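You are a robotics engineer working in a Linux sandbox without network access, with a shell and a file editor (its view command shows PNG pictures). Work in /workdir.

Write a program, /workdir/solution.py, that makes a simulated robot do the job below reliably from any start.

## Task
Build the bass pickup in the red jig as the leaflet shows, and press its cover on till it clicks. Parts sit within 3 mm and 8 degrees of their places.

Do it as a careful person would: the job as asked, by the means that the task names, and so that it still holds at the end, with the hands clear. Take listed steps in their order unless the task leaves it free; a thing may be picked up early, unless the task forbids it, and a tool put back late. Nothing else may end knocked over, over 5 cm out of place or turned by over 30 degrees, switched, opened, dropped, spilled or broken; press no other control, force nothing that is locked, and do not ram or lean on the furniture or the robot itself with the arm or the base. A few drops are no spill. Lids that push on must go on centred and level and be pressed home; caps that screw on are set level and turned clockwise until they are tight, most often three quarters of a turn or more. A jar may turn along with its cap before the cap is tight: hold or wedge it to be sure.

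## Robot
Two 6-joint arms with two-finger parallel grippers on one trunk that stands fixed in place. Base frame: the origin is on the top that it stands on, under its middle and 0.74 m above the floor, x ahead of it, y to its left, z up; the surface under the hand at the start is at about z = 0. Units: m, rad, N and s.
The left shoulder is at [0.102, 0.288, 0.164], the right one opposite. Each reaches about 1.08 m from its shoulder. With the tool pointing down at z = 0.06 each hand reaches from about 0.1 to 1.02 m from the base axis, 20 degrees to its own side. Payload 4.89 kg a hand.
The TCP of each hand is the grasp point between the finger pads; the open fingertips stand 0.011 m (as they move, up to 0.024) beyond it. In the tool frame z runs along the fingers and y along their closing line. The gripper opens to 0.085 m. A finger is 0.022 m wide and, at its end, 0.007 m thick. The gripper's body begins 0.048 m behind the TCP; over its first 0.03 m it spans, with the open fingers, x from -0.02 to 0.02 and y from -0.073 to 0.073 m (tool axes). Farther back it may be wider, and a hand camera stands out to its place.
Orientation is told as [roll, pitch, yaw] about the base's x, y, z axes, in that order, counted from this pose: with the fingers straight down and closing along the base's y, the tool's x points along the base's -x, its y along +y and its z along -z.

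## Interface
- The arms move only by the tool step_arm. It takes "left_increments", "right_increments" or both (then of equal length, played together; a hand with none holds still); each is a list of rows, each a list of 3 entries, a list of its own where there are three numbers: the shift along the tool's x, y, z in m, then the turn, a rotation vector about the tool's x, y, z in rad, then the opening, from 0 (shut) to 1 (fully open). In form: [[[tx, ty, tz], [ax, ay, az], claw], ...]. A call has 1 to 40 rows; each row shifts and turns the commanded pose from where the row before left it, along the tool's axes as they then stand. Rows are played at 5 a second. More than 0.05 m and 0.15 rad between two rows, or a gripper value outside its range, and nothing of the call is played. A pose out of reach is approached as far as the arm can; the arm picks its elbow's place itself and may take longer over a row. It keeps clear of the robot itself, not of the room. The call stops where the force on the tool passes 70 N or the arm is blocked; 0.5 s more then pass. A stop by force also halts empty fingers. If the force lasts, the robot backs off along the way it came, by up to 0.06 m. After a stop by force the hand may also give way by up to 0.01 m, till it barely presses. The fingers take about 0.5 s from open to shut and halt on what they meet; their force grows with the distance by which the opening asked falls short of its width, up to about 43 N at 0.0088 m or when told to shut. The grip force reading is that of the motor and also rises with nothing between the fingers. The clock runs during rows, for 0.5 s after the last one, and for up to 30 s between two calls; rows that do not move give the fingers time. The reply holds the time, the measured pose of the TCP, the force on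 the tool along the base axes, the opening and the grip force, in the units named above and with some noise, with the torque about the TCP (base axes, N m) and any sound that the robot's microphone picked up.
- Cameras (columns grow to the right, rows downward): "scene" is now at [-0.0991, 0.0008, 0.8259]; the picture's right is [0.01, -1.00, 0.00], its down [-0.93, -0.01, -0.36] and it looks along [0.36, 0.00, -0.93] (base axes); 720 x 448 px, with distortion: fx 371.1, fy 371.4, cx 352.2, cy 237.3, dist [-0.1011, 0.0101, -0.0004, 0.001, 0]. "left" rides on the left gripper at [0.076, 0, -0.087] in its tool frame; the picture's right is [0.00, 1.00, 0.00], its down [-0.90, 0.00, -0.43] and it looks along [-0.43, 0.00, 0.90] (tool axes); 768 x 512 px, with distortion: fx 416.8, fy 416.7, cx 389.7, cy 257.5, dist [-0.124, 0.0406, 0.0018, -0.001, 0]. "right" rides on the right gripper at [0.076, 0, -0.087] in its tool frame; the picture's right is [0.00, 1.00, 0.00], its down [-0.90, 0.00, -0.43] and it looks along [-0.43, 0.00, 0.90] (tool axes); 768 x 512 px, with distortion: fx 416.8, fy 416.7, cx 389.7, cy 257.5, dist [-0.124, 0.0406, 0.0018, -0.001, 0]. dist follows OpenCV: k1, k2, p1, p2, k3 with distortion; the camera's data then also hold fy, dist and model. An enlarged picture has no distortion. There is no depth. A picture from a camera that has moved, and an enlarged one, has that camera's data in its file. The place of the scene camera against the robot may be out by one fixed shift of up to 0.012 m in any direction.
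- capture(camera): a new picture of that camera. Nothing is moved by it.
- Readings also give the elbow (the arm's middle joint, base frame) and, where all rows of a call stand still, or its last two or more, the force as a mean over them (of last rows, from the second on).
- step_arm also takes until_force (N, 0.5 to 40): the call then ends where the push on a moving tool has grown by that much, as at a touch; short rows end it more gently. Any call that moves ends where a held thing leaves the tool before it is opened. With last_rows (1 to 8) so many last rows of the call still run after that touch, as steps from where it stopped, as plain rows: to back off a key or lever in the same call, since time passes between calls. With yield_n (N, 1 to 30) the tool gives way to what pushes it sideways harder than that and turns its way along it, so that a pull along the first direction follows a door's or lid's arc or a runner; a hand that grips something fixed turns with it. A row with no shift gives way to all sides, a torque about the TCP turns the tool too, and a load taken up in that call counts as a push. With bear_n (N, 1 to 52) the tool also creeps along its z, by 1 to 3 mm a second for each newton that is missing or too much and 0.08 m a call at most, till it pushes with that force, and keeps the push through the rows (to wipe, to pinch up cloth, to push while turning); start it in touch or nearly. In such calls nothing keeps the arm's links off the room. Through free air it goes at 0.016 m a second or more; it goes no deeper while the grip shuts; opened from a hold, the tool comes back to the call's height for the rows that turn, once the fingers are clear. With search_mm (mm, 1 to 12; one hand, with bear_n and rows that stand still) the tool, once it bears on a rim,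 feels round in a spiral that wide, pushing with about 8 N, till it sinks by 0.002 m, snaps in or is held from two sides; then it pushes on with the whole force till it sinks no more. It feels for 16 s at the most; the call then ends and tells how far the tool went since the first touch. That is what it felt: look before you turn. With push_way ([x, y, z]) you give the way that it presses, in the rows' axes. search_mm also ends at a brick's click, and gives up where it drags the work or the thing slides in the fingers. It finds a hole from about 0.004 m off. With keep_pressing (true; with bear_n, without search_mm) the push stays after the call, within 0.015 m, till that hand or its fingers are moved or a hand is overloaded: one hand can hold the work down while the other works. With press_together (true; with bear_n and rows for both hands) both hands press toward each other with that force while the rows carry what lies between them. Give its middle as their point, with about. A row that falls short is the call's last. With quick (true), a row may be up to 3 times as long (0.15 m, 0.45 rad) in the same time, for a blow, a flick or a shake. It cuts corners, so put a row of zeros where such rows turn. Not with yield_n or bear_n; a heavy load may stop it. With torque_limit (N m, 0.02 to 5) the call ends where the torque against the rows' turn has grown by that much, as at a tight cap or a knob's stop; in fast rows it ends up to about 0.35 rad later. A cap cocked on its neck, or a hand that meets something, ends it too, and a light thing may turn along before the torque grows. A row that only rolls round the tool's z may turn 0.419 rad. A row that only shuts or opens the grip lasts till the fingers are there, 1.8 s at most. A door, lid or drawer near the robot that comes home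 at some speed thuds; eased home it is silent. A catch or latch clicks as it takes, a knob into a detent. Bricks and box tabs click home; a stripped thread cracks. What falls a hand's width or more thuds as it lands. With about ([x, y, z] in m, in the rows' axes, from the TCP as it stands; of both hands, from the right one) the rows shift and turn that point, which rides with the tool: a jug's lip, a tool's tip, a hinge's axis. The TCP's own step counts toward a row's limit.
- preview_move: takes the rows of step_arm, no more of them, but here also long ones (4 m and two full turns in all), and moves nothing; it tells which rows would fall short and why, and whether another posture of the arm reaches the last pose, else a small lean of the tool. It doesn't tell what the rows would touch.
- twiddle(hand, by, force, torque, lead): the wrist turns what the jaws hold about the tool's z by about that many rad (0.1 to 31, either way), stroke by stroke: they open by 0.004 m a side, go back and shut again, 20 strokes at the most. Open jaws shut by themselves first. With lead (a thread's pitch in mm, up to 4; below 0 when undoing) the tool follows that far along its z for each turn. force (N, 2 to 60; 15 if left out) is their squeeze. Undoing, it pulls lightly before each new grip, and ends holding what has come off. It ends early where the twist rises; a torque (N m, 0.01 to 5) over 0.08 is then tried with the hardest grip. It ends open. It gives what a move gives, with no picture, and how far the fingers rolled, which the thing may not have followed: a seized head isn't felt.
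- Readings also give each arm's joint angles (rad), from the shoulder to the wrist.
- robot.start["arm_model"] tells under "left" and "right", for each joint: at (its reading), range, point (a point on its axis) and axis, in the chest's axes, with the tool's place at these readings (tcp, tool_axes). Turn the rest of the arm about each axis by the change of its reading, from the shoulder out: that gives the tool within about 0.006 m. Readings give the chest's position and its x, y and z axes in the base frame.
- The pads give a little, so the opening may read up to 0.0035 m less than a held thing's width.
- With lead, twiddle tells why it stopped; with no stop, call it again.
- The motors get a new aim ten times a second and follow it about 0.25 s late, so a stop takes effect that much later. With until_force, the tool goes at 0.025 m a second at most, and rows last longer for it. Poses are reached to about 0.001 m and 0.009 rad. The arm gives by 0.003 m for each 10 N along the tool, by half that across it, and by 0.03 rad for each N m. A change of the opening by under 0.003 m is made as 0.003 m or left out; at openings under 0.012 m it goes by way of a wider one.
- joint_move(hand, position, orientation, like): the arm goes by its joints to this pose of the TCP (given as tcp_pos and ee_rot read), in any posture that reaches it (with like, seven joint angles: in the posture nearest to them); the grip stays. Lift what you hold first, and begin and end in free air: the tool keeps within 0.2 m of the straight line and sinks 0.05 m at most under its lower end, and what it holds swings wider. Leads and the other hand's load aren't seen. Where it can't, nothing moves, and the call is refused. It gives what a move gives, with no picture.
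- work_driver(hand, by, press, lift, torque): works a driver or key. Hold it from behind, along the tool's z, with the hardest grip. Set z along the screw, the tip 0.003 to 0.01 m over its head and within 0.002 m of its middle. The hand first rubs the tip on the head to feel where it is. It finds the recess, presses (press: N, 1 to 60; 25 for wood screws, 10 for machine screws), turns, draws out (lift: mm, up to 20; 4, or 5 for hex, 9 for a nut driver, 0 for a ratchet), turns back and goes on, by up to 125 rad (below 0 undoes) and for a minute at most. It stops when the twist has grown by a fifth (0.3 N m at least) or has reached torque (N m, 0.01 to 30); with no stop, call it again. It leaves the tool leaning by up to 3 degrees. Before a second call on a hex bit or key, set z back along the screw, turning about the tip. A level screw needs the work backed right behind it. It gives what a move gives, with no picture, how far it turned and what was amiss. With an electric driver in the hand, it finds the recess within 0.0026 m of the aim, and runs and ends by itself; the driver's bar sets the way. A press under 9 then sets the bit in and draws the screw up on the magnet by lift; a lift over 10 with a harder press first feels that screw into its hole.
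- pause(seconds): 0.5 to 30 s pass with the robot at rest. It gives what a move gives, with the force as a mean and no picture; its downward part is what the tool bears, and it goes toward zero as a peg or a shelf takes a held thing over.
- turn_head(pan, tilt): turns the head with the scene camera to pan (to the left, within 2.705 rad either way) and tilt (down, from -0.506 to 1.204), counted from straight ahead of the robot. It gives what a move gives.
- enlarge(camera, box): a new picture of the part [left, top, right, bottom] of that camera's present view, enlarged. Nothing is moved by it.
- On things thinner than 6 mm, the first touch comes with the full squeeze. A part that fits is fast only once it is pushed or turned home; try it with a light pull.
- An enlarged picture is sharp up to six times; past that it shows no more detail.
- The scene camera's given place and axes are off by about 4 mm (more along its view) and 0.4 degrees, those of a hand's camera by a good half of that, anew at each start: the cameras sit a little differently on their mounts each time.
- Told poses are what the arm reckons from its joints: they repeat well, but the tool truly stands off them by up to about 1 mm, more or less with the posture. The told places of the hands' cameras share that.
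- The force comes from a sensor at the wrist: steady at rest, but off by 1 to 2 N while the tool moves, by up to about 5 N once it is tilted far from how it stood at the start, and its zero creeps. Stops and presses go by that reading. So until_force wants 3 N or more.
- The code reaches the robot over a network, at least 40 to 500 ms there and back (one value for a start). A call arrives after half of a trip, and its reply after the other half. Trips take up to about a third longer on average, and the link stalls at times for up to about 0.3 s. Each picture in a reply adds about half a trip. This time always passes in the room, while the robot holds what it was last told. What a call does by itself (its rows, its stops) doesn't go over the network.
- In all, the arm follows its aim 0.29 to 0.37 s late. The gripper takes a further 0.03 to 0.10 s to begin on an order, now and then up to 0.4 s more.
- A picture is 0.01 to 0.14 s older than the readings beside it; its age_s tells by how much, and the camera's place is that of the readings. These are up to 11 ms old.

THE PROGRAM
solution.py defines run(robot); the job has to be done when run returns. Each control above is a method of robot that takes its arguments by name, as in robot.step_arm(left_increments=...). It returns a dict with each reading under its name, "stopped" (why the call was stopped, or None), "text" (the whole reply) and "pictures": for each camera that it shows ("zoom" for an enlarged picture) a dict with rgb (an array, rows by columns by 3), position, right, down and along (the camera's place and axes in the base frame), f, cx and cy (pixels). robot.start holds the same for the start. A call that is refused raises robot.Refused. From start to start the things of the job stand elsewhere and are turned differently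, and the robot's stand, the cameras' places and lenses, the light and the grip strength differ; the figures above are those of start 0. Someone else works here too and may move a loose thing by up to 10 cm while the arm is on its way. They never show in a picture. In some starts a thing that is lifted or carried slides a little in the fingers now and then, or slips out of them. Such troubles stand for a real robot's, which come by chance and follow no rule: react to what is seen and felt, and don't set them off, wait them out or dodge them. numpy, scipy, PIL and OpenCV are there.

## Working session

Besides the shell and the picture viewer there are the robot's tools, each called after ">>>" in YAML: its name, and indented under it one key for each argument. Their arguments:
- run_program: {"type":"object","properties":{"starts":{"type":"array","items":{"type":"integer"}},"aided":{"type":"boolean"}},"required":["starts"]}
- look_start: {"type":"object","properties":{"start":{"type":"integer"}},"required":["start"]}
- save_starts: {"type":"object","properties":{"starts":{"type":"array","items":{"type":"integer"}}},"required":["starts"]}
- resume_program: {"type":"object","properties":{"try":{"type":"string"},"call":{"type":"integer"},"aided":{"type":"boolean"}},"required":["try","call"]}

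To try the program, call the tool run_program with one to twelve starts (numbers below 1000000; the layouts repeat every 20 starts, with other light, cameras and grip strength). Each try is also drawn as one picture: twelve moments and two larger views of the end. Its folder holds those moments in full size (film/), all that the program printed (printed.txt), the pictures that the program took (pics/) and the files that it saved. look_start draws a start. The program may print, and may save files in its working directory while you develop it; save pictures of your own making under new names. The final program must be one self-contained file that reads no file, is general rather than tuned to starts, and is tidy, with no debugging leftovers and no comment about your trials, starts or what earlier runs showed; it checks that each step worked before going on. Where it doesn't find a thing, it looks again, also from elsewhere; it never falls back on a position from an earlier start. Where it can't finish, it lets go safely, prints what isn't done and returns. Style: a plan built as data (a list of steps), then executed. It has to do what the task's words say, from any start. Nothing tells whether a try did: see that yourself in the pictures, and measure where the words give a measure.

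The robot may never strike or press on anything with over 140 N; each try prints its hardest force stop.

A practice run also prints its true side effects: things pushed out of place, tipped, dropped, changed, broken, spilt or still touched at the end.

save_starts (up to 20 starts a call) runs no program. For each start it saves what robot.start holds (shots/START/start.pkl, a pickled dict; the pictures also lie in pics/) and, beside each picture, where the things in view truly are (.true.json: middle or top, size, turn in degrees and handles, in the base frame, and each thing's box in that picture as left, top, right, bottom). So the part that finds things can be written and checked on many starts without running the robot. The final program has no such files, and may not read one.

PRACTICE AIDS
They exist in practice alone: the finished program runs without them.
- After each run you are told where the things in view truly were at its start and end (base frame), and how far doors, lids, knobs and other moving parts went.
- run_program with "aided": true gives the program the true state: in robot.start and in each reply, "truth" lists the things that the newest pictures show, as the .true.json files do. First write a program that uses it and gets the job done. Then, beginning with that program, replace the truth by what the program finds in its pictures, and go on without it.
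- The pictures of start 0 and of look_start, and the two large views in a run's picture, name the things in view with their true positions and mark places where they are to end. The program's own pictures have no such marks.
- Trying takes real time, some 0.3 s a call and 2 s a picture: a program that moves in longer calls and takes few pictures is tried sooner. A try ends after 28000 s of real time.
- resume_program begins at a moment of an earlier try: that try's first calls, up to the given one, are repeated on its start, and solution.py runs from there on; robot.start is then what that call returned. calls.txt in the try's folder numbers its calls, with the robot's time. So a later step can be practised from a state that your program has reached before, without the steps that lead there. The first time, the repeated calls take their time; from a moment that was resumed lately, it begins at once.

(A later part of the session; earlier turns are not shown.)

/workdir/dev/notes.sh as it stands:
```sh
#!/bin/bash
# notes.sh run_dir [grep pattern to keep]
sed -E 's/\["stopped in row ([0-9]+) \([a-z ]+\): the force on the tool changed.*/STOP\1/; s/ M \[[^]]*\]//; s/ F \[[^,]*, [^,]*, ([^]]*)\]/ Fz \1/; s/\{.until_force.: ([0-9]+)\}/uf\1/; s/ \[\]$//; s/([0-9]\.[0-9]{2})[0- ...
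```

>>> run_program:
  starts: [42,46,54,55,56,57,58,59,60,61,64,67]

```text
start 42: the program ran to its end; ended at 1109 s after 661 calls; force stops 0; side effects: none; picture: runs/023_start42/film.png
truly, at the start (base frame, m): brass baseplate middle [0.325, 0.215, 0.027], turned -90.0 degrees; maple spacer middle [0.242, 0.265, 0.02], turned -90.0 degrees; maple spacer middle [0.242, 0.22, 0.02], turned -90.0 degrees; alnico bar middle [0.24, 0.15, 0.02], turned -90.0 degrees; wound coil middle [0.435, -0.093, 0.015], turned 71.0 degrees; wound coil middle [0.372, -0.173, 0.015], turned 74.0 degrees; pole piece middle [0.188, -0.012, 0.011], turned 65.0 degrees; pole piece middle [0.163, -0.077, 0.011], turned -29.0 degrees; pole piece middle [0.134, -0.217, 0.011], turned 103.0 degrees; pole piece middle [0.282, -0.214, 0.02], turned 61.0 degrees; pole piece middle [0.168, -0.111, 0.011], turned 85.0 degrees; pole piece middle [0.228, -0.019, 0.02], turned 124.0 degrees; pole piece middle [0.171, -0.243, 0.011], turned -103.0 degrees; pole piece middle [0.277, -0.291, 0.011], turned 93.0 degrees; pickup cover middle [0.412, 0.215, 0.02], turned -90.0 degrees; pickup leaflet middle [0.575, 0.09, 0.133], turned -90.0 degrees
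truly, at the end (base frame, m): brass baseplate middle [0.331, 0.039, 0.03], turned -90.0 degrees; wound coil middle [0.342, 0.038, 0.035], turned 90.0 degrees; wound coil middle [0.319, 0.038, 0.035], turned 90.0 degrees; pole piece middle [0.342, 0.067, 0.034], turned -46.0 degrees; pole piece middle [0.319, 0.048, 0.034], turned -27.0 degrees; pole piece middle [0.319, 0.011, 0.034], turned 105.0 degrees; pole piece middle [0.343, 0.009, 0.034], turned 107.0 degrees; pole piece middle [0.319, 0.067, 0.034], turned 76.0 degrees; pole piece middle [0.343, 0.029, 0.034], turned 127.0 degrees; pole piece middle [0.319, 0.029, 0.034], turned -105.0 degrees; pole piece middle [0.343, 0.048, 0.034], turned 143.0 degrees; pickup cover middle [0.331, 0.039, 0.034], turned -89.0 degrees; orange t-shirt middle [0.479, 0.482, 0.037], its own corners (two of the hem, then the upper outer ends) [[0.488, 0.566, 0.002], [0.505, 0.474, 0.002], [0.378, 0.465, 0.001], [0.553, 0.54, 0.001]], the middle of its top edge [0.416, 0.387, 0.002], 17% lying open; yellow duster middle [0.432, -0.408, 0.022], its own corners [[0.554, -0.389, 0.021], [0.492, -0.415, 0.0], [0.324, -0.393, 0.002], [0.299, -0.414, 0.025]], 20% lying open
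7 setbacks; The pickup is built and its cover has clicked home.

start 46: the program ran to its end; ended at 2234 s after 1039 calls; force stops 0; side effects: none; picture: runs/023_start46/film.png
truly, at the start (base frame, m): brass baseplate middle [0.327, 0.192, 0.027], turned -113.0 degrees; maple spacer middle [0.242, 0.265, 0.02], turned -90.0 degrees; maple spacer middle [0.242, 0.22, 0.02], turned -90.0 degrees; alnico bar middle [0.24, 0.15, 0.02], turned -90.0 degrees; wound coil middle [0.415, -0.135, 0.015], turned -90.0 degrees; wound coil middle [0.348, -0.178, 0.015], turned -69.0 degrees; pole piece middle [0.174, 0.006, 0.011], turned 167.0 degrees; pole piece middle [0.145, -0.003, 0.011], turned -137.0 degrees; pole piece middle [0.119, -0.245, 0.011], turned 151.0 degrees; pole piece middle [0.219, -0.132, 0.02], turned 130.0 degrees; pole piece middle [0.319, -0.058, 0.02], turned 161.0 degrees; pole piece middle [0.273, -0.08, 0.02], turned -73.0 degrees; pole piece middle [0.27, -0.277, 0.011], turned 143.0 degrees; pole piece middle [0.315, -0.261, 0.011], turned 39.0 degrees; pickup cover middle [0.412, 0.215, 0.02], turned -90.0 degrees; pickup leaflet middle [0.583, 0.121, 0.133], turned -92.0 degrees
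truly, at the end (base frame, m): brass baseplate middle [0.332, 0.04, 0.03], turned -90.0 degrees; wound coil middle [0.344, 0.04, 0.035], turned -90.0 degrees; wound coil middle [0.32, 0.04, 0.035], turned -90.0 degrees; pole piece middle [0.343, 0.031, 0.034], turned 165.0 degrees; pole piece middle [0.344, 0.05, 0.034], turned 179.0 degrees; pole piece middle [0.344, 0.069, 0.034], turned 73.0 degrees; pole piece middle [0.32, 0.011, 0.034], turned 134.0 degrees; pole piece middle [0.32, 0.049, 0.034], turned 166.0 degrees; pole piece middle [0.344, 0.012, 0.034], turned -75.0 degrees; pole piece middle [0.319, 0.031, 0.034], turned -178.0 degrees; pole piece middle [0.32, 0.069, 0.034], turned 89.0 degrees; pickup cover middle [0.332, 0.04, 0.034], turned -90.0 degrees; orange t-shirt middle [0.479, 0.482, 0.037], its own corners (two of the hem, then the upper outer ends) [[0.488, 0.566, 0.002], [0.505, 0.474, 0.002], [0.378, 0.465, 0.001], [0.553, 0.54, 0.001]], the middle of its top edge [0.416, 0.387, 0.002], 17% lying open; yellow duster middle [0.432, -0.408, 0.022], its own corners [[0.554, -0.389, 0.021], [0.492, -0.415, 0.0], [0.324, -0.393, 0.002], [0.299, -0.414, 0.025]], 20% lying open
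9 setbacks; The pickup is built and its cover has clicked home.

start 54: the program ran to its end; ended at 1366 s after 673 calls; force stops 0; side effects: none; picture: runs/023_start54/film.png
truly, at the start (base frame, m): brass baseplate middle [0.325, 0.215, 0.027], turned -90.0 degrees; maple spacer middle [0.242, 0.265, 0.02], turned -90.0 degrees; maple spacer middle [0.242, 0.22, 0.02], turned -90.0 degrees; alnico bar middle [0.24, 0.15, 0.02], turned -90.0 degrees; wound coil middle [0.428, 0.036, 0.015], turned -119.0 degrees; wound coil middle [0.37, -0.093, 0.015], turned -116.0 degrees; pickup cover middle [0.412, 0.215, 0.02], turned -90.0 degrees; pickup leaflet middle [0.578, 0.112, 0.133], turned -90.0 degrees; yellow duster middle [0.432, -0.408, 0.022], its own corners [[0.554, -0.389, 0.021], [0.492, -0.415, 0.0], [0.324, -0.393, 0.002], [0.299, -0.414, 0.025]], 20% lying open; pickup jig middle [0.33, 0.04, 0.016], turned -90.0 degrees; orange t-shirt middle [0.479, 0.482, 0.037], its own corners (two of the hem, then the upper outer ends) [[0.488, 0.566, 0.002], [0.505, 0.474, 0.002], [0.378, 0.465, 0.001], [0.553, 0.54, 0.001]], the middle of its top edge [0.416, 0.387, 0.002], 17% lying open; pickup job board middle [0.33, 0.04, 0.009], turned -90.0 degrees
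truly, at the end (base frame, m): brass baseplate middle [0.331, 0.039, 0.03], turned -90.0 degrees; wound coil middle [0.319, 0.038, 0.035], turned -90.0 degrees; wound coil middle [0.343, 0.038, 0.035], turned -90.0 degrees; pole piece middle [0.343, 0.067, 0.034], turned 17.0 degrees; pole piece middle [0.319, 0.011, 0.034], turned 76.0 degrees; pole piece middle [0.343, 0.01, 0.034], turned -14.0 degrees; pole piece middle [0.319, 0.029, 0.034], turned 179.0 degrees; pole piece middle [0.343, 0.029, 0.034], turned -135.0 degrees; pole piece middle [0.343, 0.048, 0.034], turned -166.0 degrees; pole piece middle [0.32, 0.048, 0.034], turned -39.0 degrees; pole piece middle [0.319, 0.067, 0.034], turned 54.0 degrees; pickup cover middle [0.331, 0.039, 0.034], turned -89.0 degrees; orange t-shirt middle [0.479, 0.482, 0.037], its own corners (two of the hem, then the upper outer ends) [[0.488, 0.566, 0.002], [0.505, 0.474, 0.002], [0.378, 0.465, 0.001], [0.553, 0.54, 0.001]], the middle of its top edge [0.416, 0.387, 0.002], 17% lying open; yellow duster middle [0.432, -0.408, 0.022], its own corners [[0.554, -0.389, 0.021], [0.492, -0.415, 0.0], [0.324, -0.393, 0.002], [0.299, -0.414, 0.025]], 20% lying open
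7 setbacks; The pickup is built and its cover has clicked home.

start 55: the program ran to its end; ended at 1328 s after 614 calls; force stops 0; side effects: none; picture: runs/023_start55/film.png
truly, at the start (base frame, m): brass baseplate middle [0.424, -0.002, 0.019], turned 100.0 degrees; maple spacer middle [0.242, 0.165, 0.02], turned -90.0 degrees; maple spacer middle [0.242, 0.12, 0.02], turned -90.0 degrees; alnico bar middle [0.24, 0.05, 0.02], turned -90.0 degrees; wound coil middle [0.412, -0.208, 0.015], turned -98.0 degrees; wound coil middle [0.36, -0.235, 0.015], turned -90.0 degrees; pole piece middle [0.138, -0.12, 0.011], turned -94.0 degrees; pole piece middle [0.128, -0.195, 0.011], turned -87.0 degrees; pole piece middle [0.168, -0.096, 0.011], turned -174.0 degrees; pole piece middle [0.234, -0.142, 0.02], turned -175.0 degrees; pole piece middle [0.276, -0.284, 0.02], turned -146.0 degrees; pickup cover middle [0.379, 0.118, 0.02], turned -93.0 degrees; pickup leaflet middle [0.575, -0.01, 0.133], turned -90.0 degrees; yellow duster middle [0.431, -0.508, 0.022], its own corners [[0.554, -0.489, 0.021], [0.492, -0.515, 0.0], [0.324, -0.493, 0.002], [0.299, -0.514, 0.025]], 20% lying open; pickup jig middle [0.33, -0.06, 0.016], turned -90.0 degrees; pickup job board middle [0.33, -0.06, 0.009], turned -90.0 degrees
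truly, at the end (base frame, m): brass baseplate middle [0.331, -0.061, 0.03], turned 90.0 degrees; wound coil middle [0.343, -0.061, 0.035], turned -90.0 degrees; wound coil middle [0.319, -0.061, 0.035], turned -90.0 degrees; pole piece middle [0.319, -0.033, 0.034], turned -98.0 degrees; pole piece middle [0.319, -0.089, 0.034], turned -83.0 degrees; pole piece middle [0.343, -0.032, 0.034], turned 179.0 degrees; pole piece middle [0.343, -0.07, 0.034], turned 135.0 degrees; pole piece middle [0.319, -0.052, 0.034], turned -165.0 degrees; pole piece middle [0.319, -0.07, 0.034], turned -164.0 degrees; pole piece middle [0.342, -0.051, 0.034], turned 116.0 degrees; pole piece middle [0.343, -0.089, 0.034], turned -105.0 degrees; pickup cover middle [0.331, -0.061, 0.034], turned -90.0 degrees; yellow duster middle [0.431, -0.508, 0.022], its own corners [[0.554, -0.489, 0.021], [0.492, -0.515, 0.0], [0.324, -0.493, 0.002], [0.299, -0.514, 0.025]], 20% lying open; orange t-shirt middle [0.479, 0.382, 0.037], its own corners (two of the hem, then the upper outer ends) [[0.488, 0.466, 0.002], [0.505, 0.374, 0.002], [0.378, 0.365, 0.001], [0.553, 0.44, 0.001]], the middle of its top edge [0.416, 0.287, 0.002], 17% lying open
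5 setbacks; The pickup is built and its cover has clicked home.

start 56: the program ran to its end; ended at 2376 s after 1244 calls; force stops 0; side effects: none; picture: runs/023_start56/film.png
truly, at the start (base frame, m): brass baseplate middle [0.325, 0.215, 0.027], turned -90.0 degrees; maple spacer middle [0.242, 0.265, 0.02], turned -90.0 degrees; maple spacer middle [0.242, 0.22, 0.02], turned -90.0 degrees; alnico bar middle [0.24, 0.15, 0.02], turned -90.0 degrees; wound coil middle [0.415, -0.135, 0.015], turned -90.0 degrees; wound coil middle [0.333, -0.164, 0.015], turned -95.0 degrees; pole piece middle [0.191, -0.046, 0.011], turned 157.0 degrees; pole piece middle [0.209, -0.123, 0.011], turned 10.0 degrees; pole piece middle [0.276, -0.129, 0.02], turned -40.0 degrees; pole piece middle [0.202, -0.216, 0.005], turned -88.0 degrees; pole piece middle [0.118, -0.085, 0.011], turned 158.0 degrees; pole piece middle [0.145, -0.078, 0.011], turned -70.0 degrees; pole piece middle [0.208, -0.176, 0.011], turned 76.0 degrees; pole piece middle [0.12, -0.178, 0.011], turned 125.0 degrees; pickup cover middle [0.412, 0.215, 0.02], turned -90.0 degrees; yellow duster middle [0.432, -0.408, 0.022], its own corners [[0.554, -0.389, 0.021], [0.492, -0.414, 0.0], [0.324, -0.392, 0.002], [0.299, -0.414, 0.025]], 20% lying open
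truly, at the end (base frame, m): brass baseplate middle [0.331, 0.041, 0.03], turned -90.0 degrees; wound coil middle [0.343, 0.041, 0.035], turned -90.0 degrees; wound coil middle [0.319, 0.041, 0.035], turned -90.0 degrees; pole piece middle [0.031, -0.333, 0.005], turned 49.0 degrees; pole piece middle [0.272, -0.149, 0.014], turned -152.0 degrees; pole piece middle [0.268, -0.119, 0.014], turned 4.0 degrees; pickup cover middle [0.412, 0.215, 0.02], turned -90.0 degrees; orange t-shirt middle [0.479, 0.483, 0.037], its own corners (two of the hem, then the upper outer ends) [[0.488, 0.566, 0.002], [0.505, 0.475, 0.002], [0.377, 0.465, 0.001], [0.553, 0.54, 0.001]], the middle of its top edge [0.415, 0.387, 0.002], 17% lying open; yellow duster middle [0.432, -0.408, 0.022], its own corners [[0.554, -0.389, 0.021], [0.492, -0.414, 0.0], [0.324, -0.392, 0.002], [0.299, -0.414, 0.025]], 20% lying open
19 setbacks; Giving up: 8 attempts have failed.
20 setbacks; Not done: pole piece 2 into the rear coil; pole piece 3 into the rear

start 57: the program ran to its end; ended at 1262 s after 656 calls; force stops 0; side effects: none; picture: runs/023_start57/film.png
truly, at the start (base frame, m): brass baseplate middle [0.325, 0.215, 0.027], turned -90.0 degrees; maple spacer middle [0.242, 0.265, 0.02], turned -90.0 degrees; maple spacer middle [0.242, 0.22, 0.02], turned -90.0 degrees; alnico bar middle [0.24, 0.15, 0.02], turned -90.0 degrees; wound coil middle [0.417, -0.063, 0.015], turned 80.0 degrees; wound coil middle [0.353, -0.174, 0.015], turned -137.0 degrees; pole piece middle [0.169, -0.066, 0.011], turned -48.0 degrees; pole piece middle [0.072, -0.172, 0.011], turned -64.0 degrees; pickup cover middle [0.412, 0.215, 0.02], turned -90.0 degrees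; pickup leaflet middle [0.573, 0.111, 0.133], turned -88.0 degrees; yellow duster middle [0.432, -0.408, 0.022], its own corners [[0.554, -0.389, 0.021], [0.492, -0.415, 0.0], [0.324, -0.393, 0.002], [0.299, -0.414, 0.025]], 20% lying open; pickup jig middle [0.33, 0.04, 0.016], turned -90.0 degrees; pickup job board middle [0.33, 0.04, 0.009], turned -90.0 degrees; orange t-shirt middle [0.479, 0.482, 0.037], its own corners (two of the hem, then the upper outer ends) [[0.488, 0.566, 0.002], [0.505, 0.474, 0.002], [0.378, 0.465, 0.001], [0.553, 0.54, 0.001]], the middle of its top edge [0.416, 0.387, 0.002], 17% lying open
truly, at the end (base frame, m): brass baseplate middle [0.331, 0.039, 0.03], turned -90.0 degrees; wound coil middle [0.343, 0.04, 0.035], turned 90.0 degrees; wound coil middle [0.319, 0.04, 0.035], turned -90.0 degrees; pole piece middle [0.343, 0.049, 0.034], turned -78.0 degrees; pole piece middle [0.343, 0.03, 0.034], turned 15.0 degrees; pole piece middle [0.319, 0.012, 0.034], turned -133.0 degrees; pole piece middle [0.319, 0.068, 0.034], turned -120.0 degrees; pole piece middle [0.343, 0.068, 0.034], turned -92.0 degrees; pole piece middle [0.319, 0.03, 0.034], turned -47.0 degrees; pole piece middle [0.319, 0.049, 0.034], turned -71.0 degrees; pole piece middle [0.343, 0.011, 0.034], turned -104.0 degrees; pickup cover middle [0.331, 0.039, 0.034], turned -90.0 degrees; orange t-shirt middle [0.479, 0.482, 0.037], its own corners (two of the hem, then the upper outer ends) [[0.488, 0.566, 0.002], [0.505, 0.474, 0.002], [0.378, 0.465, 0.001], [0.553, 0.54, 0.001]], the middle of its top edge [0.416, 0.387, 0.002], 17% lying open; yellow duster middle [0.432, -0.408, 0.022], its own corners [[0.554, -0.389, 0.021], [0.492, -0.415, 0.0], [0.324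, -0.393, 0.002], [0.299, -0.414, 0.025]], 20% lying open
5 setbacks; The pickup is built and its cover has clicked home.

start 58: the program ran to its end; ended at 1477 s after 886 calls; force stops 0; side effects: none; picture: runs/023_start58/film.png
truly, at the start (base frame, m): brass baseplate middle [0.325, 0.165, 0.027], turned -90.0 degrees; maple spacer middle [0.242, 0.215, 0.02], turned -90.0 degrees; maple spacer middle [0.242, 0.17, 0.02], turned -90.0 degrees; alnico bar middle [0.24, 0.1, 0.02], turned -90.0 degrees; wound coil middle [0.424, -0.097, 0.015], turned 116.0 degrees; wound coil middle [0.389, -0.224, 0.015], turned -112.0 degrees; pole piece middle [0.27, -0.293, 0.011], turned -12.0 degrees; pickup cover middle [0.408, 0.178, 0.02], turned -94.0 degrees; pickup leaflet middle [0.573, 0.031, 0.133], turned -91.0 degrees; yellow duster middle [0.432, -0.458, 0.022], its own corners [[0.554, -0.439, 0.021], [0.492, -0.464, 0.0], [0.324, -0.442, 0.002], [0.299, -0.464, 0.025]], 20% lying open; pickup jig middle [0.33, -0.01, 0.016], turned -90.0 degrees; pickup job board middle [0.33, -0.01, 0.009], turned -90.0 degrees
truly, at the end (base frame, m): brass baseplate middle [0.331, -0.011, 0.03], turned -90.0 degrees; wound coil middle [0.343, -0.011, 0.035], turned 91.0 degrees; wound coil middle [0.319, -0.011, 0.035], turned -90.0 degrees; pickup cover middle [0.331, -0.013, 0.043], turned -91.0 degrees; yellow duster middle [0.432, -0.458, 0.022], its own corners [[0.554, -0.439, 0.021], [0.492, -0.464, 0.0], [0.324, -0.442, 0.002], [0.299, -0.464, 0.025]], 20% lying open; orange t-shirt middle [0.479, 0.433, 0.037], its own corners (two of the hem, then the upper outer ends) [[0.488, 0.516, 0.002], [0.505, 0.425, 0.002],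 [0.377, 0.415, 0.001], [0.553, 0.49, 0.001]], the middle of its top edge [0.415, 0.337, 0.002], 17% lying open
14 setbacks; Giving up: 8 attempts have failed.
15 setbacks; Not done: cover on till it clicks

start 59: the program ran to its end; ended at 1595 s after 848 calls; force stops 0; side effects: none; picture: runs/023_start59/film.png
truly, at the start (base frame, m): brass baseplate middle [0.275, 0.165, 0.027], turned -90.0 degrees; maple spacer middle [0.192, 0.215, 0.02], turned -90.0 degrees; maple spacer middle [0.192, 0.17, 0.02], turned -90.0 degrees; alnico bar middle [0.19, 0.1, 0.02], turned -90.0 degrees; wound coil middle [0.422, -0.203, 0.012], turned -5.0 degrees; wound coil middle [0.309, -0.148, 0.015], turned -108.0 degrees; pickup cover middle [0.362, 0.165, 0.02], turned -90.0 degrees; pickup leaflet middle [0.543, 0.074, 0.133], turned -94.0 degrees; yellow duster middle [0.382, -0.458, 0.022], its own corners [[0.504, -0.439, 0.021], [0.442, -0.464, 0.0], [0.274, -0.442, 0.002], [0.249, -0.464, 0.025]], 20% lying open; pickup jig middle [0.28, -0.01, 0.016], turned -90.0 degrees; pickup job board middle [0.28, -0.01, 0.009], turned -90.0 degrees
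truly, at the end (base frame, m): brass baseplate middle [0.281, -0.011, 0.03], turned -90.0 degrees; wound coil middle [0.292, -0.011, 0.035], turned 90.0 degrees; wound coil middle [0.269, -0.011, 0.035], turned -90.0 degrees; pole piece middle [0.292, -0.039, 0.034], turned 134.0 degrees; pole piece middle [0.292, 0.017, 0.034], turned -131.0 degrees; pole piece middle [0.269, -0.001, 0.034], turned 30.0 degrees; pole piece middle [0.269, 0.018, 0.034], turned 137.0 degrees; pole piece middle [0.269, -0.039, 0.034], turned -75.0 degrees; pole piece middle [0.293, -0.02, 0.034], turned 143.0 degrees; pole piece middle [0.269, -0.02, 0.034], turned -91.0 degrees; pole piece middle [0.293, -0.002, 0.034], turned 61.0 degrees; pickup cover middle [0.281, -0.011, 0.034], turned -90.0 degrees; orange t-shirt middle [0.429, 0.433, 0.037], its own corners (two of the hem, then the upper outer ends) [[0.438, 0.516, 0.002], [0.455, 0.425, 0.002], [0.327, 0.415, 0.001], [0.503, 0.49, 0.001]], the middle of its top edge [0.365, 0.337, 0.002], 17% lying open; yellow duster middle [0.382, -0.458, 0.022], its own corners [[0.504, -0.439, 0.021], [0.442, -0.464, 0.0], [0.274, -0.442, 0.002], [0.249, -0.464, 0.025]], 20% lying open
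10 setbacks; The pickup is built and its cover has clicked home.

start 60: the program ran to its end; ended at 984 s after 510 calls; force stops 0; side effects: none; picture: runs/023_start60/film.png
truly, at the start (base frame, m): brass baseplate middle [0.285, 0.233, 0.027], turned -87.0 degrees; maple spacer middle [0.192, 0.27, 0.02], turned -90.0 degrees; alnico bar middle [0.19, 0.2, 0.02], turned -90.0 degrees; wound coil middle [0.402, -0.11, 0.012], turned 89.0 degrees; wound coil middle [0.31, -0.085, 0.015], turned -90.0 degrees; pole piece middle [0.12, -0.12, 0.011], turned -19.0 degrees; pole piece middle [0.153, 0.01, 0.005], turned 89.0 degrees; pole piece middle [0.231, -0.032, 0.02], turned 38.0 degrees; pole piece middle [0.163, -0.258, 0.011], turned 66.0 degrees; pickup cover middle [0.362, 0.265, 0.02], turned -90.0 degrees; orange t-shirt middle [0.429, 0.532, 0.037], its own corners (two of the hem, then the upper outer ends) [[0.438, 0.616, 0.002], [0.455, 0.524, 0.002], [0.328, 0.515, 0.001], [0.503, 0.59, 0.001]], the middle of its top edge [0.366, 0.437, 0.002], 17% lying open; pickup leaflet middle [0.525, 0.14, 0.133], turned -90.0 degrees
truly, at the end (base frame, m): brass baseplate middle [0.277, 0.088, 0.03], turned -92.0 degrees; maple spacer middle [0.276, 0.048, 0.026], turned -92.0 degrees; maple spacer middle [0.279, 0.128, 0.026], turned -91.0 degrees; alnico bar middle [0.278, 0.087, 0.026], turned -93.0 degrees; wound coil middle [0.32, -0.05, 0.015], turned 90.0 degrees; wound coil middle [0.311, 0.078, 0.029], turned -78.0 degrees; pole piece middle [0.12, -0.12, 0.011], turned -19.0 degrees; pole piece middle [0.153, 0.01, 0.005], turned 89.0 degrees; pole piece middle [0.231, -0.032, 0.02], turned 38.0 degrees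; pole piece middle [0.163, -0.258, 0.011], turned 66.0 degrees; pickup cover middle [0.362, 0.265, 0.02], turned -90.0 degrees; orange t-shirt middle [0.429, 0.532, 0.037], its own corners (two of the hem, then the upper outer ends) [[0.438, 0.616, 0.002], [0.455, 0.524, 0.002], [0.328, 0.515, 0.001], [0.503, 0.59, 0.001]], the middle of its top edge [0.366, 0.437, 0.002], 17% lying open; yellow duster middle [0.382, -0.358, 0.022], its own corners [[0.504, -0.339, 0.021], [0.442, -0.365, 0.0], [0.274, -0.343, 0.002], [0.249, -0.364, 0.025]], 20% lying open
9 setbacks; Giving up: 8 attempts have failed.
10 setbacks; Not done: front coil onto its pins; rear coil onto its pins; pole piec

start 61: the program ran to its end; ended at 1991 s after 1112 calls; force stops 0; side effects: none; picture: runs/023_start61/film.png
truly, at the start (base frame, m): brass baseplate middle [0.325, 0.215, 0.027], turned -90.0 degrees; maple spacer middle [0.242, 0.265, 0.02], turned -90.0 degrees; maple spacer middle [0.242, 0.22, 0.02], turned -90.0 degrees; alnico bar middle [0.24, 0.15, 0.02], turned -90.0 degrees; wound coil middle [0.415, -0.135, 0.015], turned -90.0 degrees; wound coil middle [0.36, -0.135, 0.015], turned -90.0 degrees; pole piece middle [0.226, -0.116, 0.02], turned 126.0 degrees; pole piece middle [0.127, -0.09, 0.011], turned -104.0 degrees; pole piece middle [0.129, -0.212, 0.011], turned -69.0 degrees; pole piece middle [0.23, -0.212, 0.02], turned -74.0 degrees; pole piece middle [0.17, -0.106, 0.011], turned -175.0 degrees; pole piece middle [0.224, -0.036, 0.02], turned 24.0 degrees; pole piece middle [0.199, -0.282, 0.011], turned -81.0 degrees; pole piece middle [0.088, -0.159, 0.011], turned 131.0 degrees; pickup cover middle [0.412, 0.215, 0.02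], turned -90.0 degrees; pickup leaflet middle [0.568, 0.071, 0.133], turned -90.0 degrees
truly, at the end (base frame, m): brass baseplate middle [0.33, 0.04, 0.03], turned -90.0 degrees; wound coil middle [0.318, 0.04, 0.035], turned -90.0 degrees; wound coil middle [0.342, 0.04, 0.035], turned -90.0 degrees; pole piece middle [0.467, 0.02, 0.005], turned 180.0 degrees; pickup cover middle [0.412, 0.215, 0.02], turned -90.0 degrees; orange t-shirt middle [0.479, 0.482, 0.037], its own corners (two of the hem, then the upper outer ends) [[0.488, 0.566, 0.002], [0.505, 0.474, 0.002], [0.378, 0.465, 0.001], [0.553, 0.54, 0.001]], the middle of its top edge [0.416, 0.387, 0.002], 17% lying open; yellow duster middle [0.432, -0.408, 0.022], its own corners [[0.554, -0.389, 0.021], [0.492, -0.415, 0.0], [0.324, -0.393, 0.002], [0.299, -0.414, 0.025]], 20% lying open
16 setbacks; Giving up: 8 attempts have failed.
17 setbacks; Not done: pole piece 4 into the rear coil; cover on till it clicks

start 64: the program ran to its end; ended at 1252 s after 750 calls; force stops 0; side effects: none; picture: runs/023_start64/film.png
truly, at the start (base frame, m): brass baseplate middle [0.325, 0.215, 0.027], turned -90.0 degrees; maple spacer middle [0.242, 0.265, 0.02], turned -90.0 degrees; maple spacer middle [0.242, 0.22, 0.02], turned -90.0 degrees; alnico bar middle [0.24, 0.15, 0.02], turned -90.0 degrees; wound coil middle [0.458, -0.18, 0.011], turned -103.0 degrees; wound coil middle [0.36, -0.135, 0.015], turned -90.0 degrees; pole piece middle [0.271, -0.231, 0.005], turned 180.0 degrees; pickup cover middle [0.412, 0.215, 0.02], turned -90.0 degrees; pickup leaflet middle [0.593, 0.172, 0.133], turned -91.0 degrees; yellow duster middle [0.432, -0.408, 0.022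], its own corners [[0.554, -0.389, 0.021], [0.492, -0.414, 0.0], [0.324, -0.392, 0.002], [0.299, -0.414, 0.025]], 20% lying open; pickup jig middle [0.33, 0.04, 0.016], turned -90.0 degrees; pickup job board middle [0.33, 0.04, 0.009], turned -90.0 degrees; orange t-shirt middle [0.479, 0.483, 0.037], its own corners (two of the hem, then the upper outer ends) [[0.488, 0.566, 0.002], [0.505, 0.475, 0.002], [0.377, 0.465, 0.001], [0.553, 0.54, 0.001]], the middle of its top edge [0.415, 0.387, 0.002], 17% lying open
truly, at the end (base frame, m): brass baseplate middle [0.33, 0.039, 0.03], turned -90.0 degrees; maple spacer middle [0.33, -0.001, 0.026], turned -90.0 degrees; maple spacer middle [0.33, 0.08, 0.026], turned -90.0 degrees; alnico bar middle [0.244, 0.105, 0.012], turned -111.0 degrees; wound coil middle [0.458, -0.18, 0.011], turned -103.0 degrees; wound coil middle [0.36, -0.135, 0.015], turned -90.0 degrees; pole piece middle [0.271, -0.231, 0.005], turned 180.0 degrees; pickup cover middle [0.412, 0.215, 0.02], turned -90.0 degrees; orange t-shirt middle [0.479, 0.483, 0.037], its own corners (two of the hem, then the upper outer ends) [[0.488, 0.566, 0.002], [0.505, 0.475, 0.002], [0.377, 0.465, 0.001], [0.553, 0.54, 0.001]], the middle of its top edge [0.415, 0.387, 0.002], 17% lying open; yellow duster middle [0.432, -0.408, 0.022], its own corners [[0.554, -0.389, 0.021], [0.492, -0.414, 0.0], [0.324, -0.392, 0.002], [0.299, -0.414, 0.025]], 20% lying open
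10 setbacks; Giving up: 8 attempts have failed.
11 setbacks; Not done: alnico bar between the ribs; front coil onto its pins; rear

start 67: the program ran to its end; ended at 2567 s after 1428 calls; force stops 0; side effects: none; picture: runs/023_start67/film.png
truly, at the start (base frame, m): brass baseplate middle [0.225, 0.265, 0.027], turned -90.0 degrees; alnico bar middle [0.14, 0.2, 0.02], turned -90.0 degrees; wound coil middle [0.353, -0.118, 0.014], turned 1.0 degrees; wound coil middle [0.258, -0.129, 0.015], turned 89.0 degrees; pole piece middle [0.077, -0.073, 0.011], turned 30.0 degrees; pole piece middle [0.183, -0.196, 0.011], turned 157.0 degrees; pole piece middle [0.116, -0.181, 0.005], turned 180.0 degrees; pole piece middle [0.161, 0.013, 0.02], turned 20.0 degrees; pole piece middle [0.147, 0.056, 0.02], turned -68.0 degrees; pole piece middle [0.152, -0.182, 0.005], turned -180.0 degrees; pole piece middle [0.128, -0.198, 0.011], turned 74.0 degrees; pickup cover middle [0.312, 0.249, 0.02], turned -114.0 degrees; orange t-shirt middle [0.379, 0.532, 0.037], its own corners (two of the hem, then the upper outer ends) [[0.388, 0.616, 0.002], [0.405, 0.524, 0.002], [0.278, 0.515, 0.001], [0.453, 0.59, 0.001]], the middle of its top edge [0.316, 0.437, 0.002], 17% lying open; pickup leaflet middle [0.479, 0.176, 0.133], turned -92.0 degrees; pickup jig middle [0.23, 0.09, 0.016], turned -90.0 degrees; pickup job board middle [0.23, 0.09, 0.009], turned -90.0 degrees
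truly, at the end (base frame, m): brass baseplate middle [0.231, 0.09, 0.03], turned -90.0 degrees; wound coil middle [0.219, 0.09, 0.035], turned 90.0 degrees; wound coil middle [0.242, 0.09, 0.035], turned 90.0 degrees; pickup cover middle [0.312, 0.249, 0.02], turned -114.0 degrees; orange t-shirt middle [0.381, 0.529, 0.033], its own corners (two of the hem, then the upper outer ends) [[0.389, 0.616, 0.002], [0.405, 0.525, 0.002], [0.277, 0.515, 0.001], [0.453, 0.59, 0.001]], the middle of its top edge [0.314, 0.436, 0.002], 18% lying open; yellow duster middle [0.332, -0.358, 0.022], its own corners [[0.454, -0.339, 0.021], [0.392, -0.365, 0.0], [0.224, -0.343, 0.002], [0.199, -0.364, 0.025]], 20% lying open; pickup leaflet middle [0.479, 0.176, 0.133], turned -92.0 degrees
20 setbacks; Giving up: 8 attempts have failed.
21 setbacks; Not done: pole piece 4 into the rear coil; cover on till it clicks
```

```bash
cd /workdir; ls runs | tail -20; wc -l src/*.py; for s in 56 58 60; do echo == $s; W=170 dev/notes.sh runs/023_start$s | tail -40; done
```

```text
019_start49
019_start50
019_start51
019_start52
019_start53
020_start41
021_start41
022_start41
023_start42
023_start46
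023_start54
023_start55
023_start56
023_start57
023_start58
023_start59
023_start60
023_start61
023_start64
023_start67
  157 src/a_geometry.py
   86 src/b_shapes.py
  225 src/c_vision.py
  123 src/d_robot.py
  111 src/e_arm.py
  122 src/f_bench.py
  138 src/g_pilot.py
  273 src/h_scout.py
  192 src/i_grasp.py
  263 src/j_builder.py
 1690 total
== 56
1159 2190.0 search [ 267. -136.   20.] (125,)  v284
1159 2190.0 approach False v284 pole piece [267.02,-135.81,20.0,-0.0,-0.0,0.0] 0.50 right w9.5 open21.5 tilt0 hold[0.0,0.0,24.15]
1166 2202.5 search [ 267. -136.   20.] (125,)  v286
1166 2202.5 approach False v286 pole piece [267.15,-135.65,20.0,-0.0,-0.0,0.0] 0.54 right w9.5 open21.5 tilt0 hold[0.0,0.0,24.15]
1173 2215.2 search [ 268. -136.   20.] (125,)  v288
1173 2215.2 approach False v288 pole piece [267.68,-135.62,20.0,-0.0,-0.0,-0.0] 0.52 right w9.5 open21.5 tilt0 hold[0.0,0.0,24.15]
1176 2223.3 search [ 268. -120.   14.] (50,)  v289
1178 2229.2 search [ 269. -119.   14.] (50,)  v290
1180 2234.4 search [ 273. -150.   14.] (50,)  v291
1182 2239.0 search [ 273. -150.   14.] (50,)  v292
1182 2239.0 fetch SETBACK no pole piece can be taken
1182 2239.0 PRINT pole piece 2 into the rear coil: no pole piece can be taken
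1187 2246.8   fit 2999 v 293 check_jig jig 0.88 [-0.19,-0.25,0.02,0.0,0.01,-0.0]
1190 2250.8 search [ 273. -104.   16.] (110,)  v294
1197 2263.4 search [ 268. -135.   20.] (125,)  v296
1197 2263.4 approach False v296 pole piece [267.76,-134.54,20.0,0.0,0.0,0.0] 0.45 right w9.5 open21.5 tilt0 hold[0.0,0.0,24.15]
1204 2275.8 search [ 267. -136.   20.] (125,)  v298
1204 2275.8 approach False v298 pole piece [267.0,-135.67,20.0,-0.0,0.0,-0.0] 0.54 right w9.5 open21.5 tilt0 hold[0.0,0.0,24.15]
1207 2283.9 search [ 268. -120.   14.] (50,)  v299
1209 2289.9 search [ 269. -119.   14.] (50,)  v300
1211 2295.0 search [ 273. -150.   14.] (50,)  v301
1213 2299.5 search [ 273. -150.   14.] (50,)  v302
1215 2306.0 search [ 269. -119.   14.] (50,)  v303
1217 2312.1 search [ 269. -119.   14.] (50,)  v304
1217 2312.1 fetch SETBACK no pole piece can be taken
1217 2312.1 PRINT pole piece 2 into the rear coil: no pole piece can be taken
1222 2319.8   fit 3163 v 305 check_jig jig 0.88 [-0.1,0.24,0.18,0.0,0.01,-0.01]
1225 2323.5 search [269. -73.  16.] (110,)  v306
1228 2330.6 search [ 273. -150.   14.] (50,)  v307
1230 2335.4 search [ 273. -150.   14.] (50,)  v308
1232 2341.8 search [ 269. -119.   14.] (50,)  v309
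1234 2347.5 search [ 269. -119.   14.] (50,)  v310
1236 2352.6 search [ 273. -150.   14.] (50,)  v311
1238 2357.0 search [ 273. -150.   14.] (50,)  v312
1240 2363.4 search [ 269. -119.   14.] (50,)  v313
1242 2369.4 search [ 269. -119.   14.] (50,)  v314
1242 2369.4 fetch SETBACK no pole piece can be taken
1242 2369.4 PRINT pole piece 2 into the rear coil: no pole piece can be taken
1242 2369.4 PRINT Giving up: 8 attempts have failed.
1244 2376.2 PRINT Not done: pole piece 2 into the rear coil; pole piece 3 into the rear coil; pole piece 4 into the rear coil; cover on till it clicks
== 58
 801 1323.1 search [226.  74.  16.] () {'lean': 0.3} v180
 804 1326.9 search [56. 75. 16.] () {'lean': 0.3} v181
 807 1332.3 search [397. 244.  16.] () {'lean': 0.3} v182
 810 1336.1 search [227. 244.  16.] () {'lean': 0.3} v183
 813 1339.7 search [ 57. 245.  16.] () {'lean': 0.3} v184
 816 1344.6 search [398. 414.  16.] () {'lean': 0.3} v185
 819 1348.2 search [228. 414.  16.] () {'lean': 0.3} v186
 822 1352.6 search [ 58. 415.  16.] () {'lean': 0.3} v187
 827 1360.3 search [ 393. -606.   16.] () {'lean': 0.3} v188
 830 1363.9 search [ 223. -606.   16.] () {'lean': 0.3} v189
 833 1367.3 search [  53. -605.   16.] () {'lean': 0.3} v190
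 836 1373.7 search [ 563. -607.   16.] () {'lean': 0.3} v191
 836 1373.7 fetch SETBACK no cover is in sight
 836 1373.7 PRINT cover on till it clicks: no cover is in sight
 841 1384.7   fit 819 v 192 check_jig jig 0.69 [0.17,-0.32,0.15,-0.0,0.0,-0.24]
 844 1391.9 search [ 546. -607.   16.] (110,)  v193
 844 1391.9 fetch SETBACK no cover is in sight
 844 1391.9 PRINT cover on till it clicks: no cover is in sight
 849 1402.4   fit 820 v 194 check_jig jig 0.71 [-0.3,0.1,0.21,-0.0,0.0,-0.01]
 852 1409.2 search [ 545. -562.   16.] (110,)  v195
 852 1409.2 fetch SETBACK no cover is in sight
 852 1409.2 PRINT cover on till it clicks: no cover is in sight
 857 1419.6   fit 821 v 196 check_jig jig 0.70 [0.09,-0.25,0.07,-0.0,0.0,0.01]
 860 1426.0 search [ 545. -516.   16.] (110,)  v197
 860 1426.0 fetch SETBACK no cover is in sight
 860 1426.0 PRINT cover on till it clicks: no cover is in sight
 865 1435.8   fit 822 v 198 check_jig jig 0.71 [-0.04,0.2,0.05,-0.0,0.0,0.0]
 868 1442.1 search [ 544. -471.   16.] (110,)  v199
 868 1442.1 fetch SETBACK no cover is in sight
 868 1442.1 PRINT cover on till it clicks: no cover is in sight
 873 1451.5   fit 823 v 200 check_jig jig 0.69 [-0.01,-0.06,0.13,-0.0,0.0,0.02]
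 876 1457.3 search [ 545. -426.   16.] (110,)  v201
 876 1457.3 fetch SETBACK no cover is in sight
 876 1457.3 PRINT cover on till it clicks: no cover is in sight
 881 1466.5   fit 824 v 202 check_jig jig 0.69 [0.1,0.01,0.09,-0.0,0.0,-0.01]
 884 1472.1 search [ 545. -379.   16.] (110,)  v203
 884 1472.1 fetch SETBACK no cover is in sight
 884 1472.1 PRINT cover on till it clicks: no cover is in sight
 884 1472.1 PRINT Giving up: 8 attempts have failed.
 886 1477.1 PRINT Not done: cover on till it clicks
== 60
 438  833.1   fit 641 v 76 line_up baseplate's pins 0.29 [0.22,-0.23,0.01,0.0,0.0,0.06]
 440  837.6   call uf3 z 0.0727 Fz -0.6 gap 0.0228 STOP4
 441  842.1   call {'bear_n': 4,'push_way': [-0.0,0.00,0.9999980000006665]} z 0.0718 Fz 3.6 gap 0.0228
 444  846.1   call uf3 z 0.0721 Fz 1.4 gap 0.0232 STOP2
 445  850.6   call {'bear_n': 4,'push_way': [-0.00,-0.0039999573334698665,0.9999840000853331]} z 0.0721 Fz 4.2 gap 0.0232
 448  854.6   call uf3 z 0.0718 Fz 1.0 gap 0.0232 STOP2
 449  859.1   call {'bear_n': 4,'push_way': [0.00,0.003999957333469866,0.9999840000853331]} z 0.0715 Fz 3.0 gap 0.0232
 452  863.4   call uf3 z 0.0716 Fz 1.7 gap 0.0232 STOP3
 453  867.8   call {'bear_n': 4,'push_way': [0.00,0.003999957333469865,0.9999840000853328]} z 0.0714 Fz 3.5 gap 0.0232
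 456  871.9   call uf3 z 0.0713 Fz 1.1 gap 0.0232 STOP2
 457  876.4   call {'bear_n': 4,'push_way': [0.00,0.001999982666698934,0.9999900000273333]} z 0.0711 Fz 3.5 gap 0.0232
 460  880.5   call uf3 z 0.0713 Fz 0.8 gap 0.0232 STOP3
 461  885.0   call {'bear_n': 4,'push_way': [-0.0,0.00,0.9999980000006665]} z 0.0711 Fz 3.4 gap 0.0232
 464  889.2   call uf3 z 0.0707 Fz 0.9 gap 0.0232 STOP3
 465  893.7   call {'bear_n': 4,'push_way': [0.00,0.0019999496668996826,0.9999735001497081]} z 0.0707 Fz 3.3 gap 0.0232
 468  897.8   call uf3 z 0.0709 Fz 0.5 gap 0.0232 STOP3
 469  902.3   call {'bear_n': 4,'push_way': [0.00,0.001999973666735684,0.9999855000517082]} z 0.0709 Fz 3.8 gap 0.0232
 472  906.3   call uf3 z 0.0714 Fz 1.4 gap 0.0232 STOP2
 473  910.8   call {'bear_n': 4,'push_way': [-0.00,-0.0029999895000130247,0.9999935000130417]} z 0.0713 Fz 3.7 gap 0.0232
 474  912.1 insert SETBACK the coil does not enter
 474  912.1 PRINT front coil onto its pins: the coil does not enter
 478  917.6   fit 642 v 77 refit_load coil 0.32 [0.18,0.14,0.03,0.0,0.06,0.02]
 478  917.6   fit 643 v 77 refit_load coil 0.32 [0.21,-0.01,0.02,0.0,-0.0,0.05]
 478  917.6   fit 644 v 77 refit_load coil 0.84 [0.09,0.14,-0.72,0.05,6.26,0.32]
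 478  917.6   fit 645 v 77 refit_load coil 0.82 [-0.29,0.13,-0.14,0.04,5.92,0.3]
 480  921.8   call uf3 z 0.0355 Fz 1.0 gap 0.0232 STOP7
 482  925.4 set_down [321.21,-50.22,15.0,89.94,0.0,0.0]
 485  932.0   fit 646 v 78 check_jig jig 0.83 [0.95,-1.11,0.08,0.01,0.01,0.06]
 488  935.5 search [266.  88.  16.] (110,)  v79
 495  951.4 search [267.  75.  40.] (125,)  v81
 495  951.4 approach False v81 coil [267.87,74.5,39.57,110.09,12.72,3.52] 0.55 left w23 open35 tilt13 hold[0.0,0.0,20.78]
 499  963.0 approach True v82 coil [268.69,74.89,39.37,110.15,10.91,-15.79] 0.84 left w23 open35 tilt19 hold[0.0,0.0,20.78]
 501  967.2   call uf4 z 0.0621 Fz 0.2 gap 0.0344
 504  972.1 take gap 23.2
 506  974.1 INJECT drop coil [305.99,76.6,64.66,102.31,3.9,-10.71]
 508  977.3 set_down SETBACK the coil slipped out
 508  977.3 fetch SETBACK the coil slipped out
 508  977.3 PRINT front coil onto its pins: the coil slipped out
 508  977.3 PRINT Giving up: 8 attempts have failed.
 510  983.5 PRINT Not done: front coil onto its pins; rear coil onto its pins; pole piece 1 into the front coil; pole piece 2 into the front coil; pole piece 3 into the f
```

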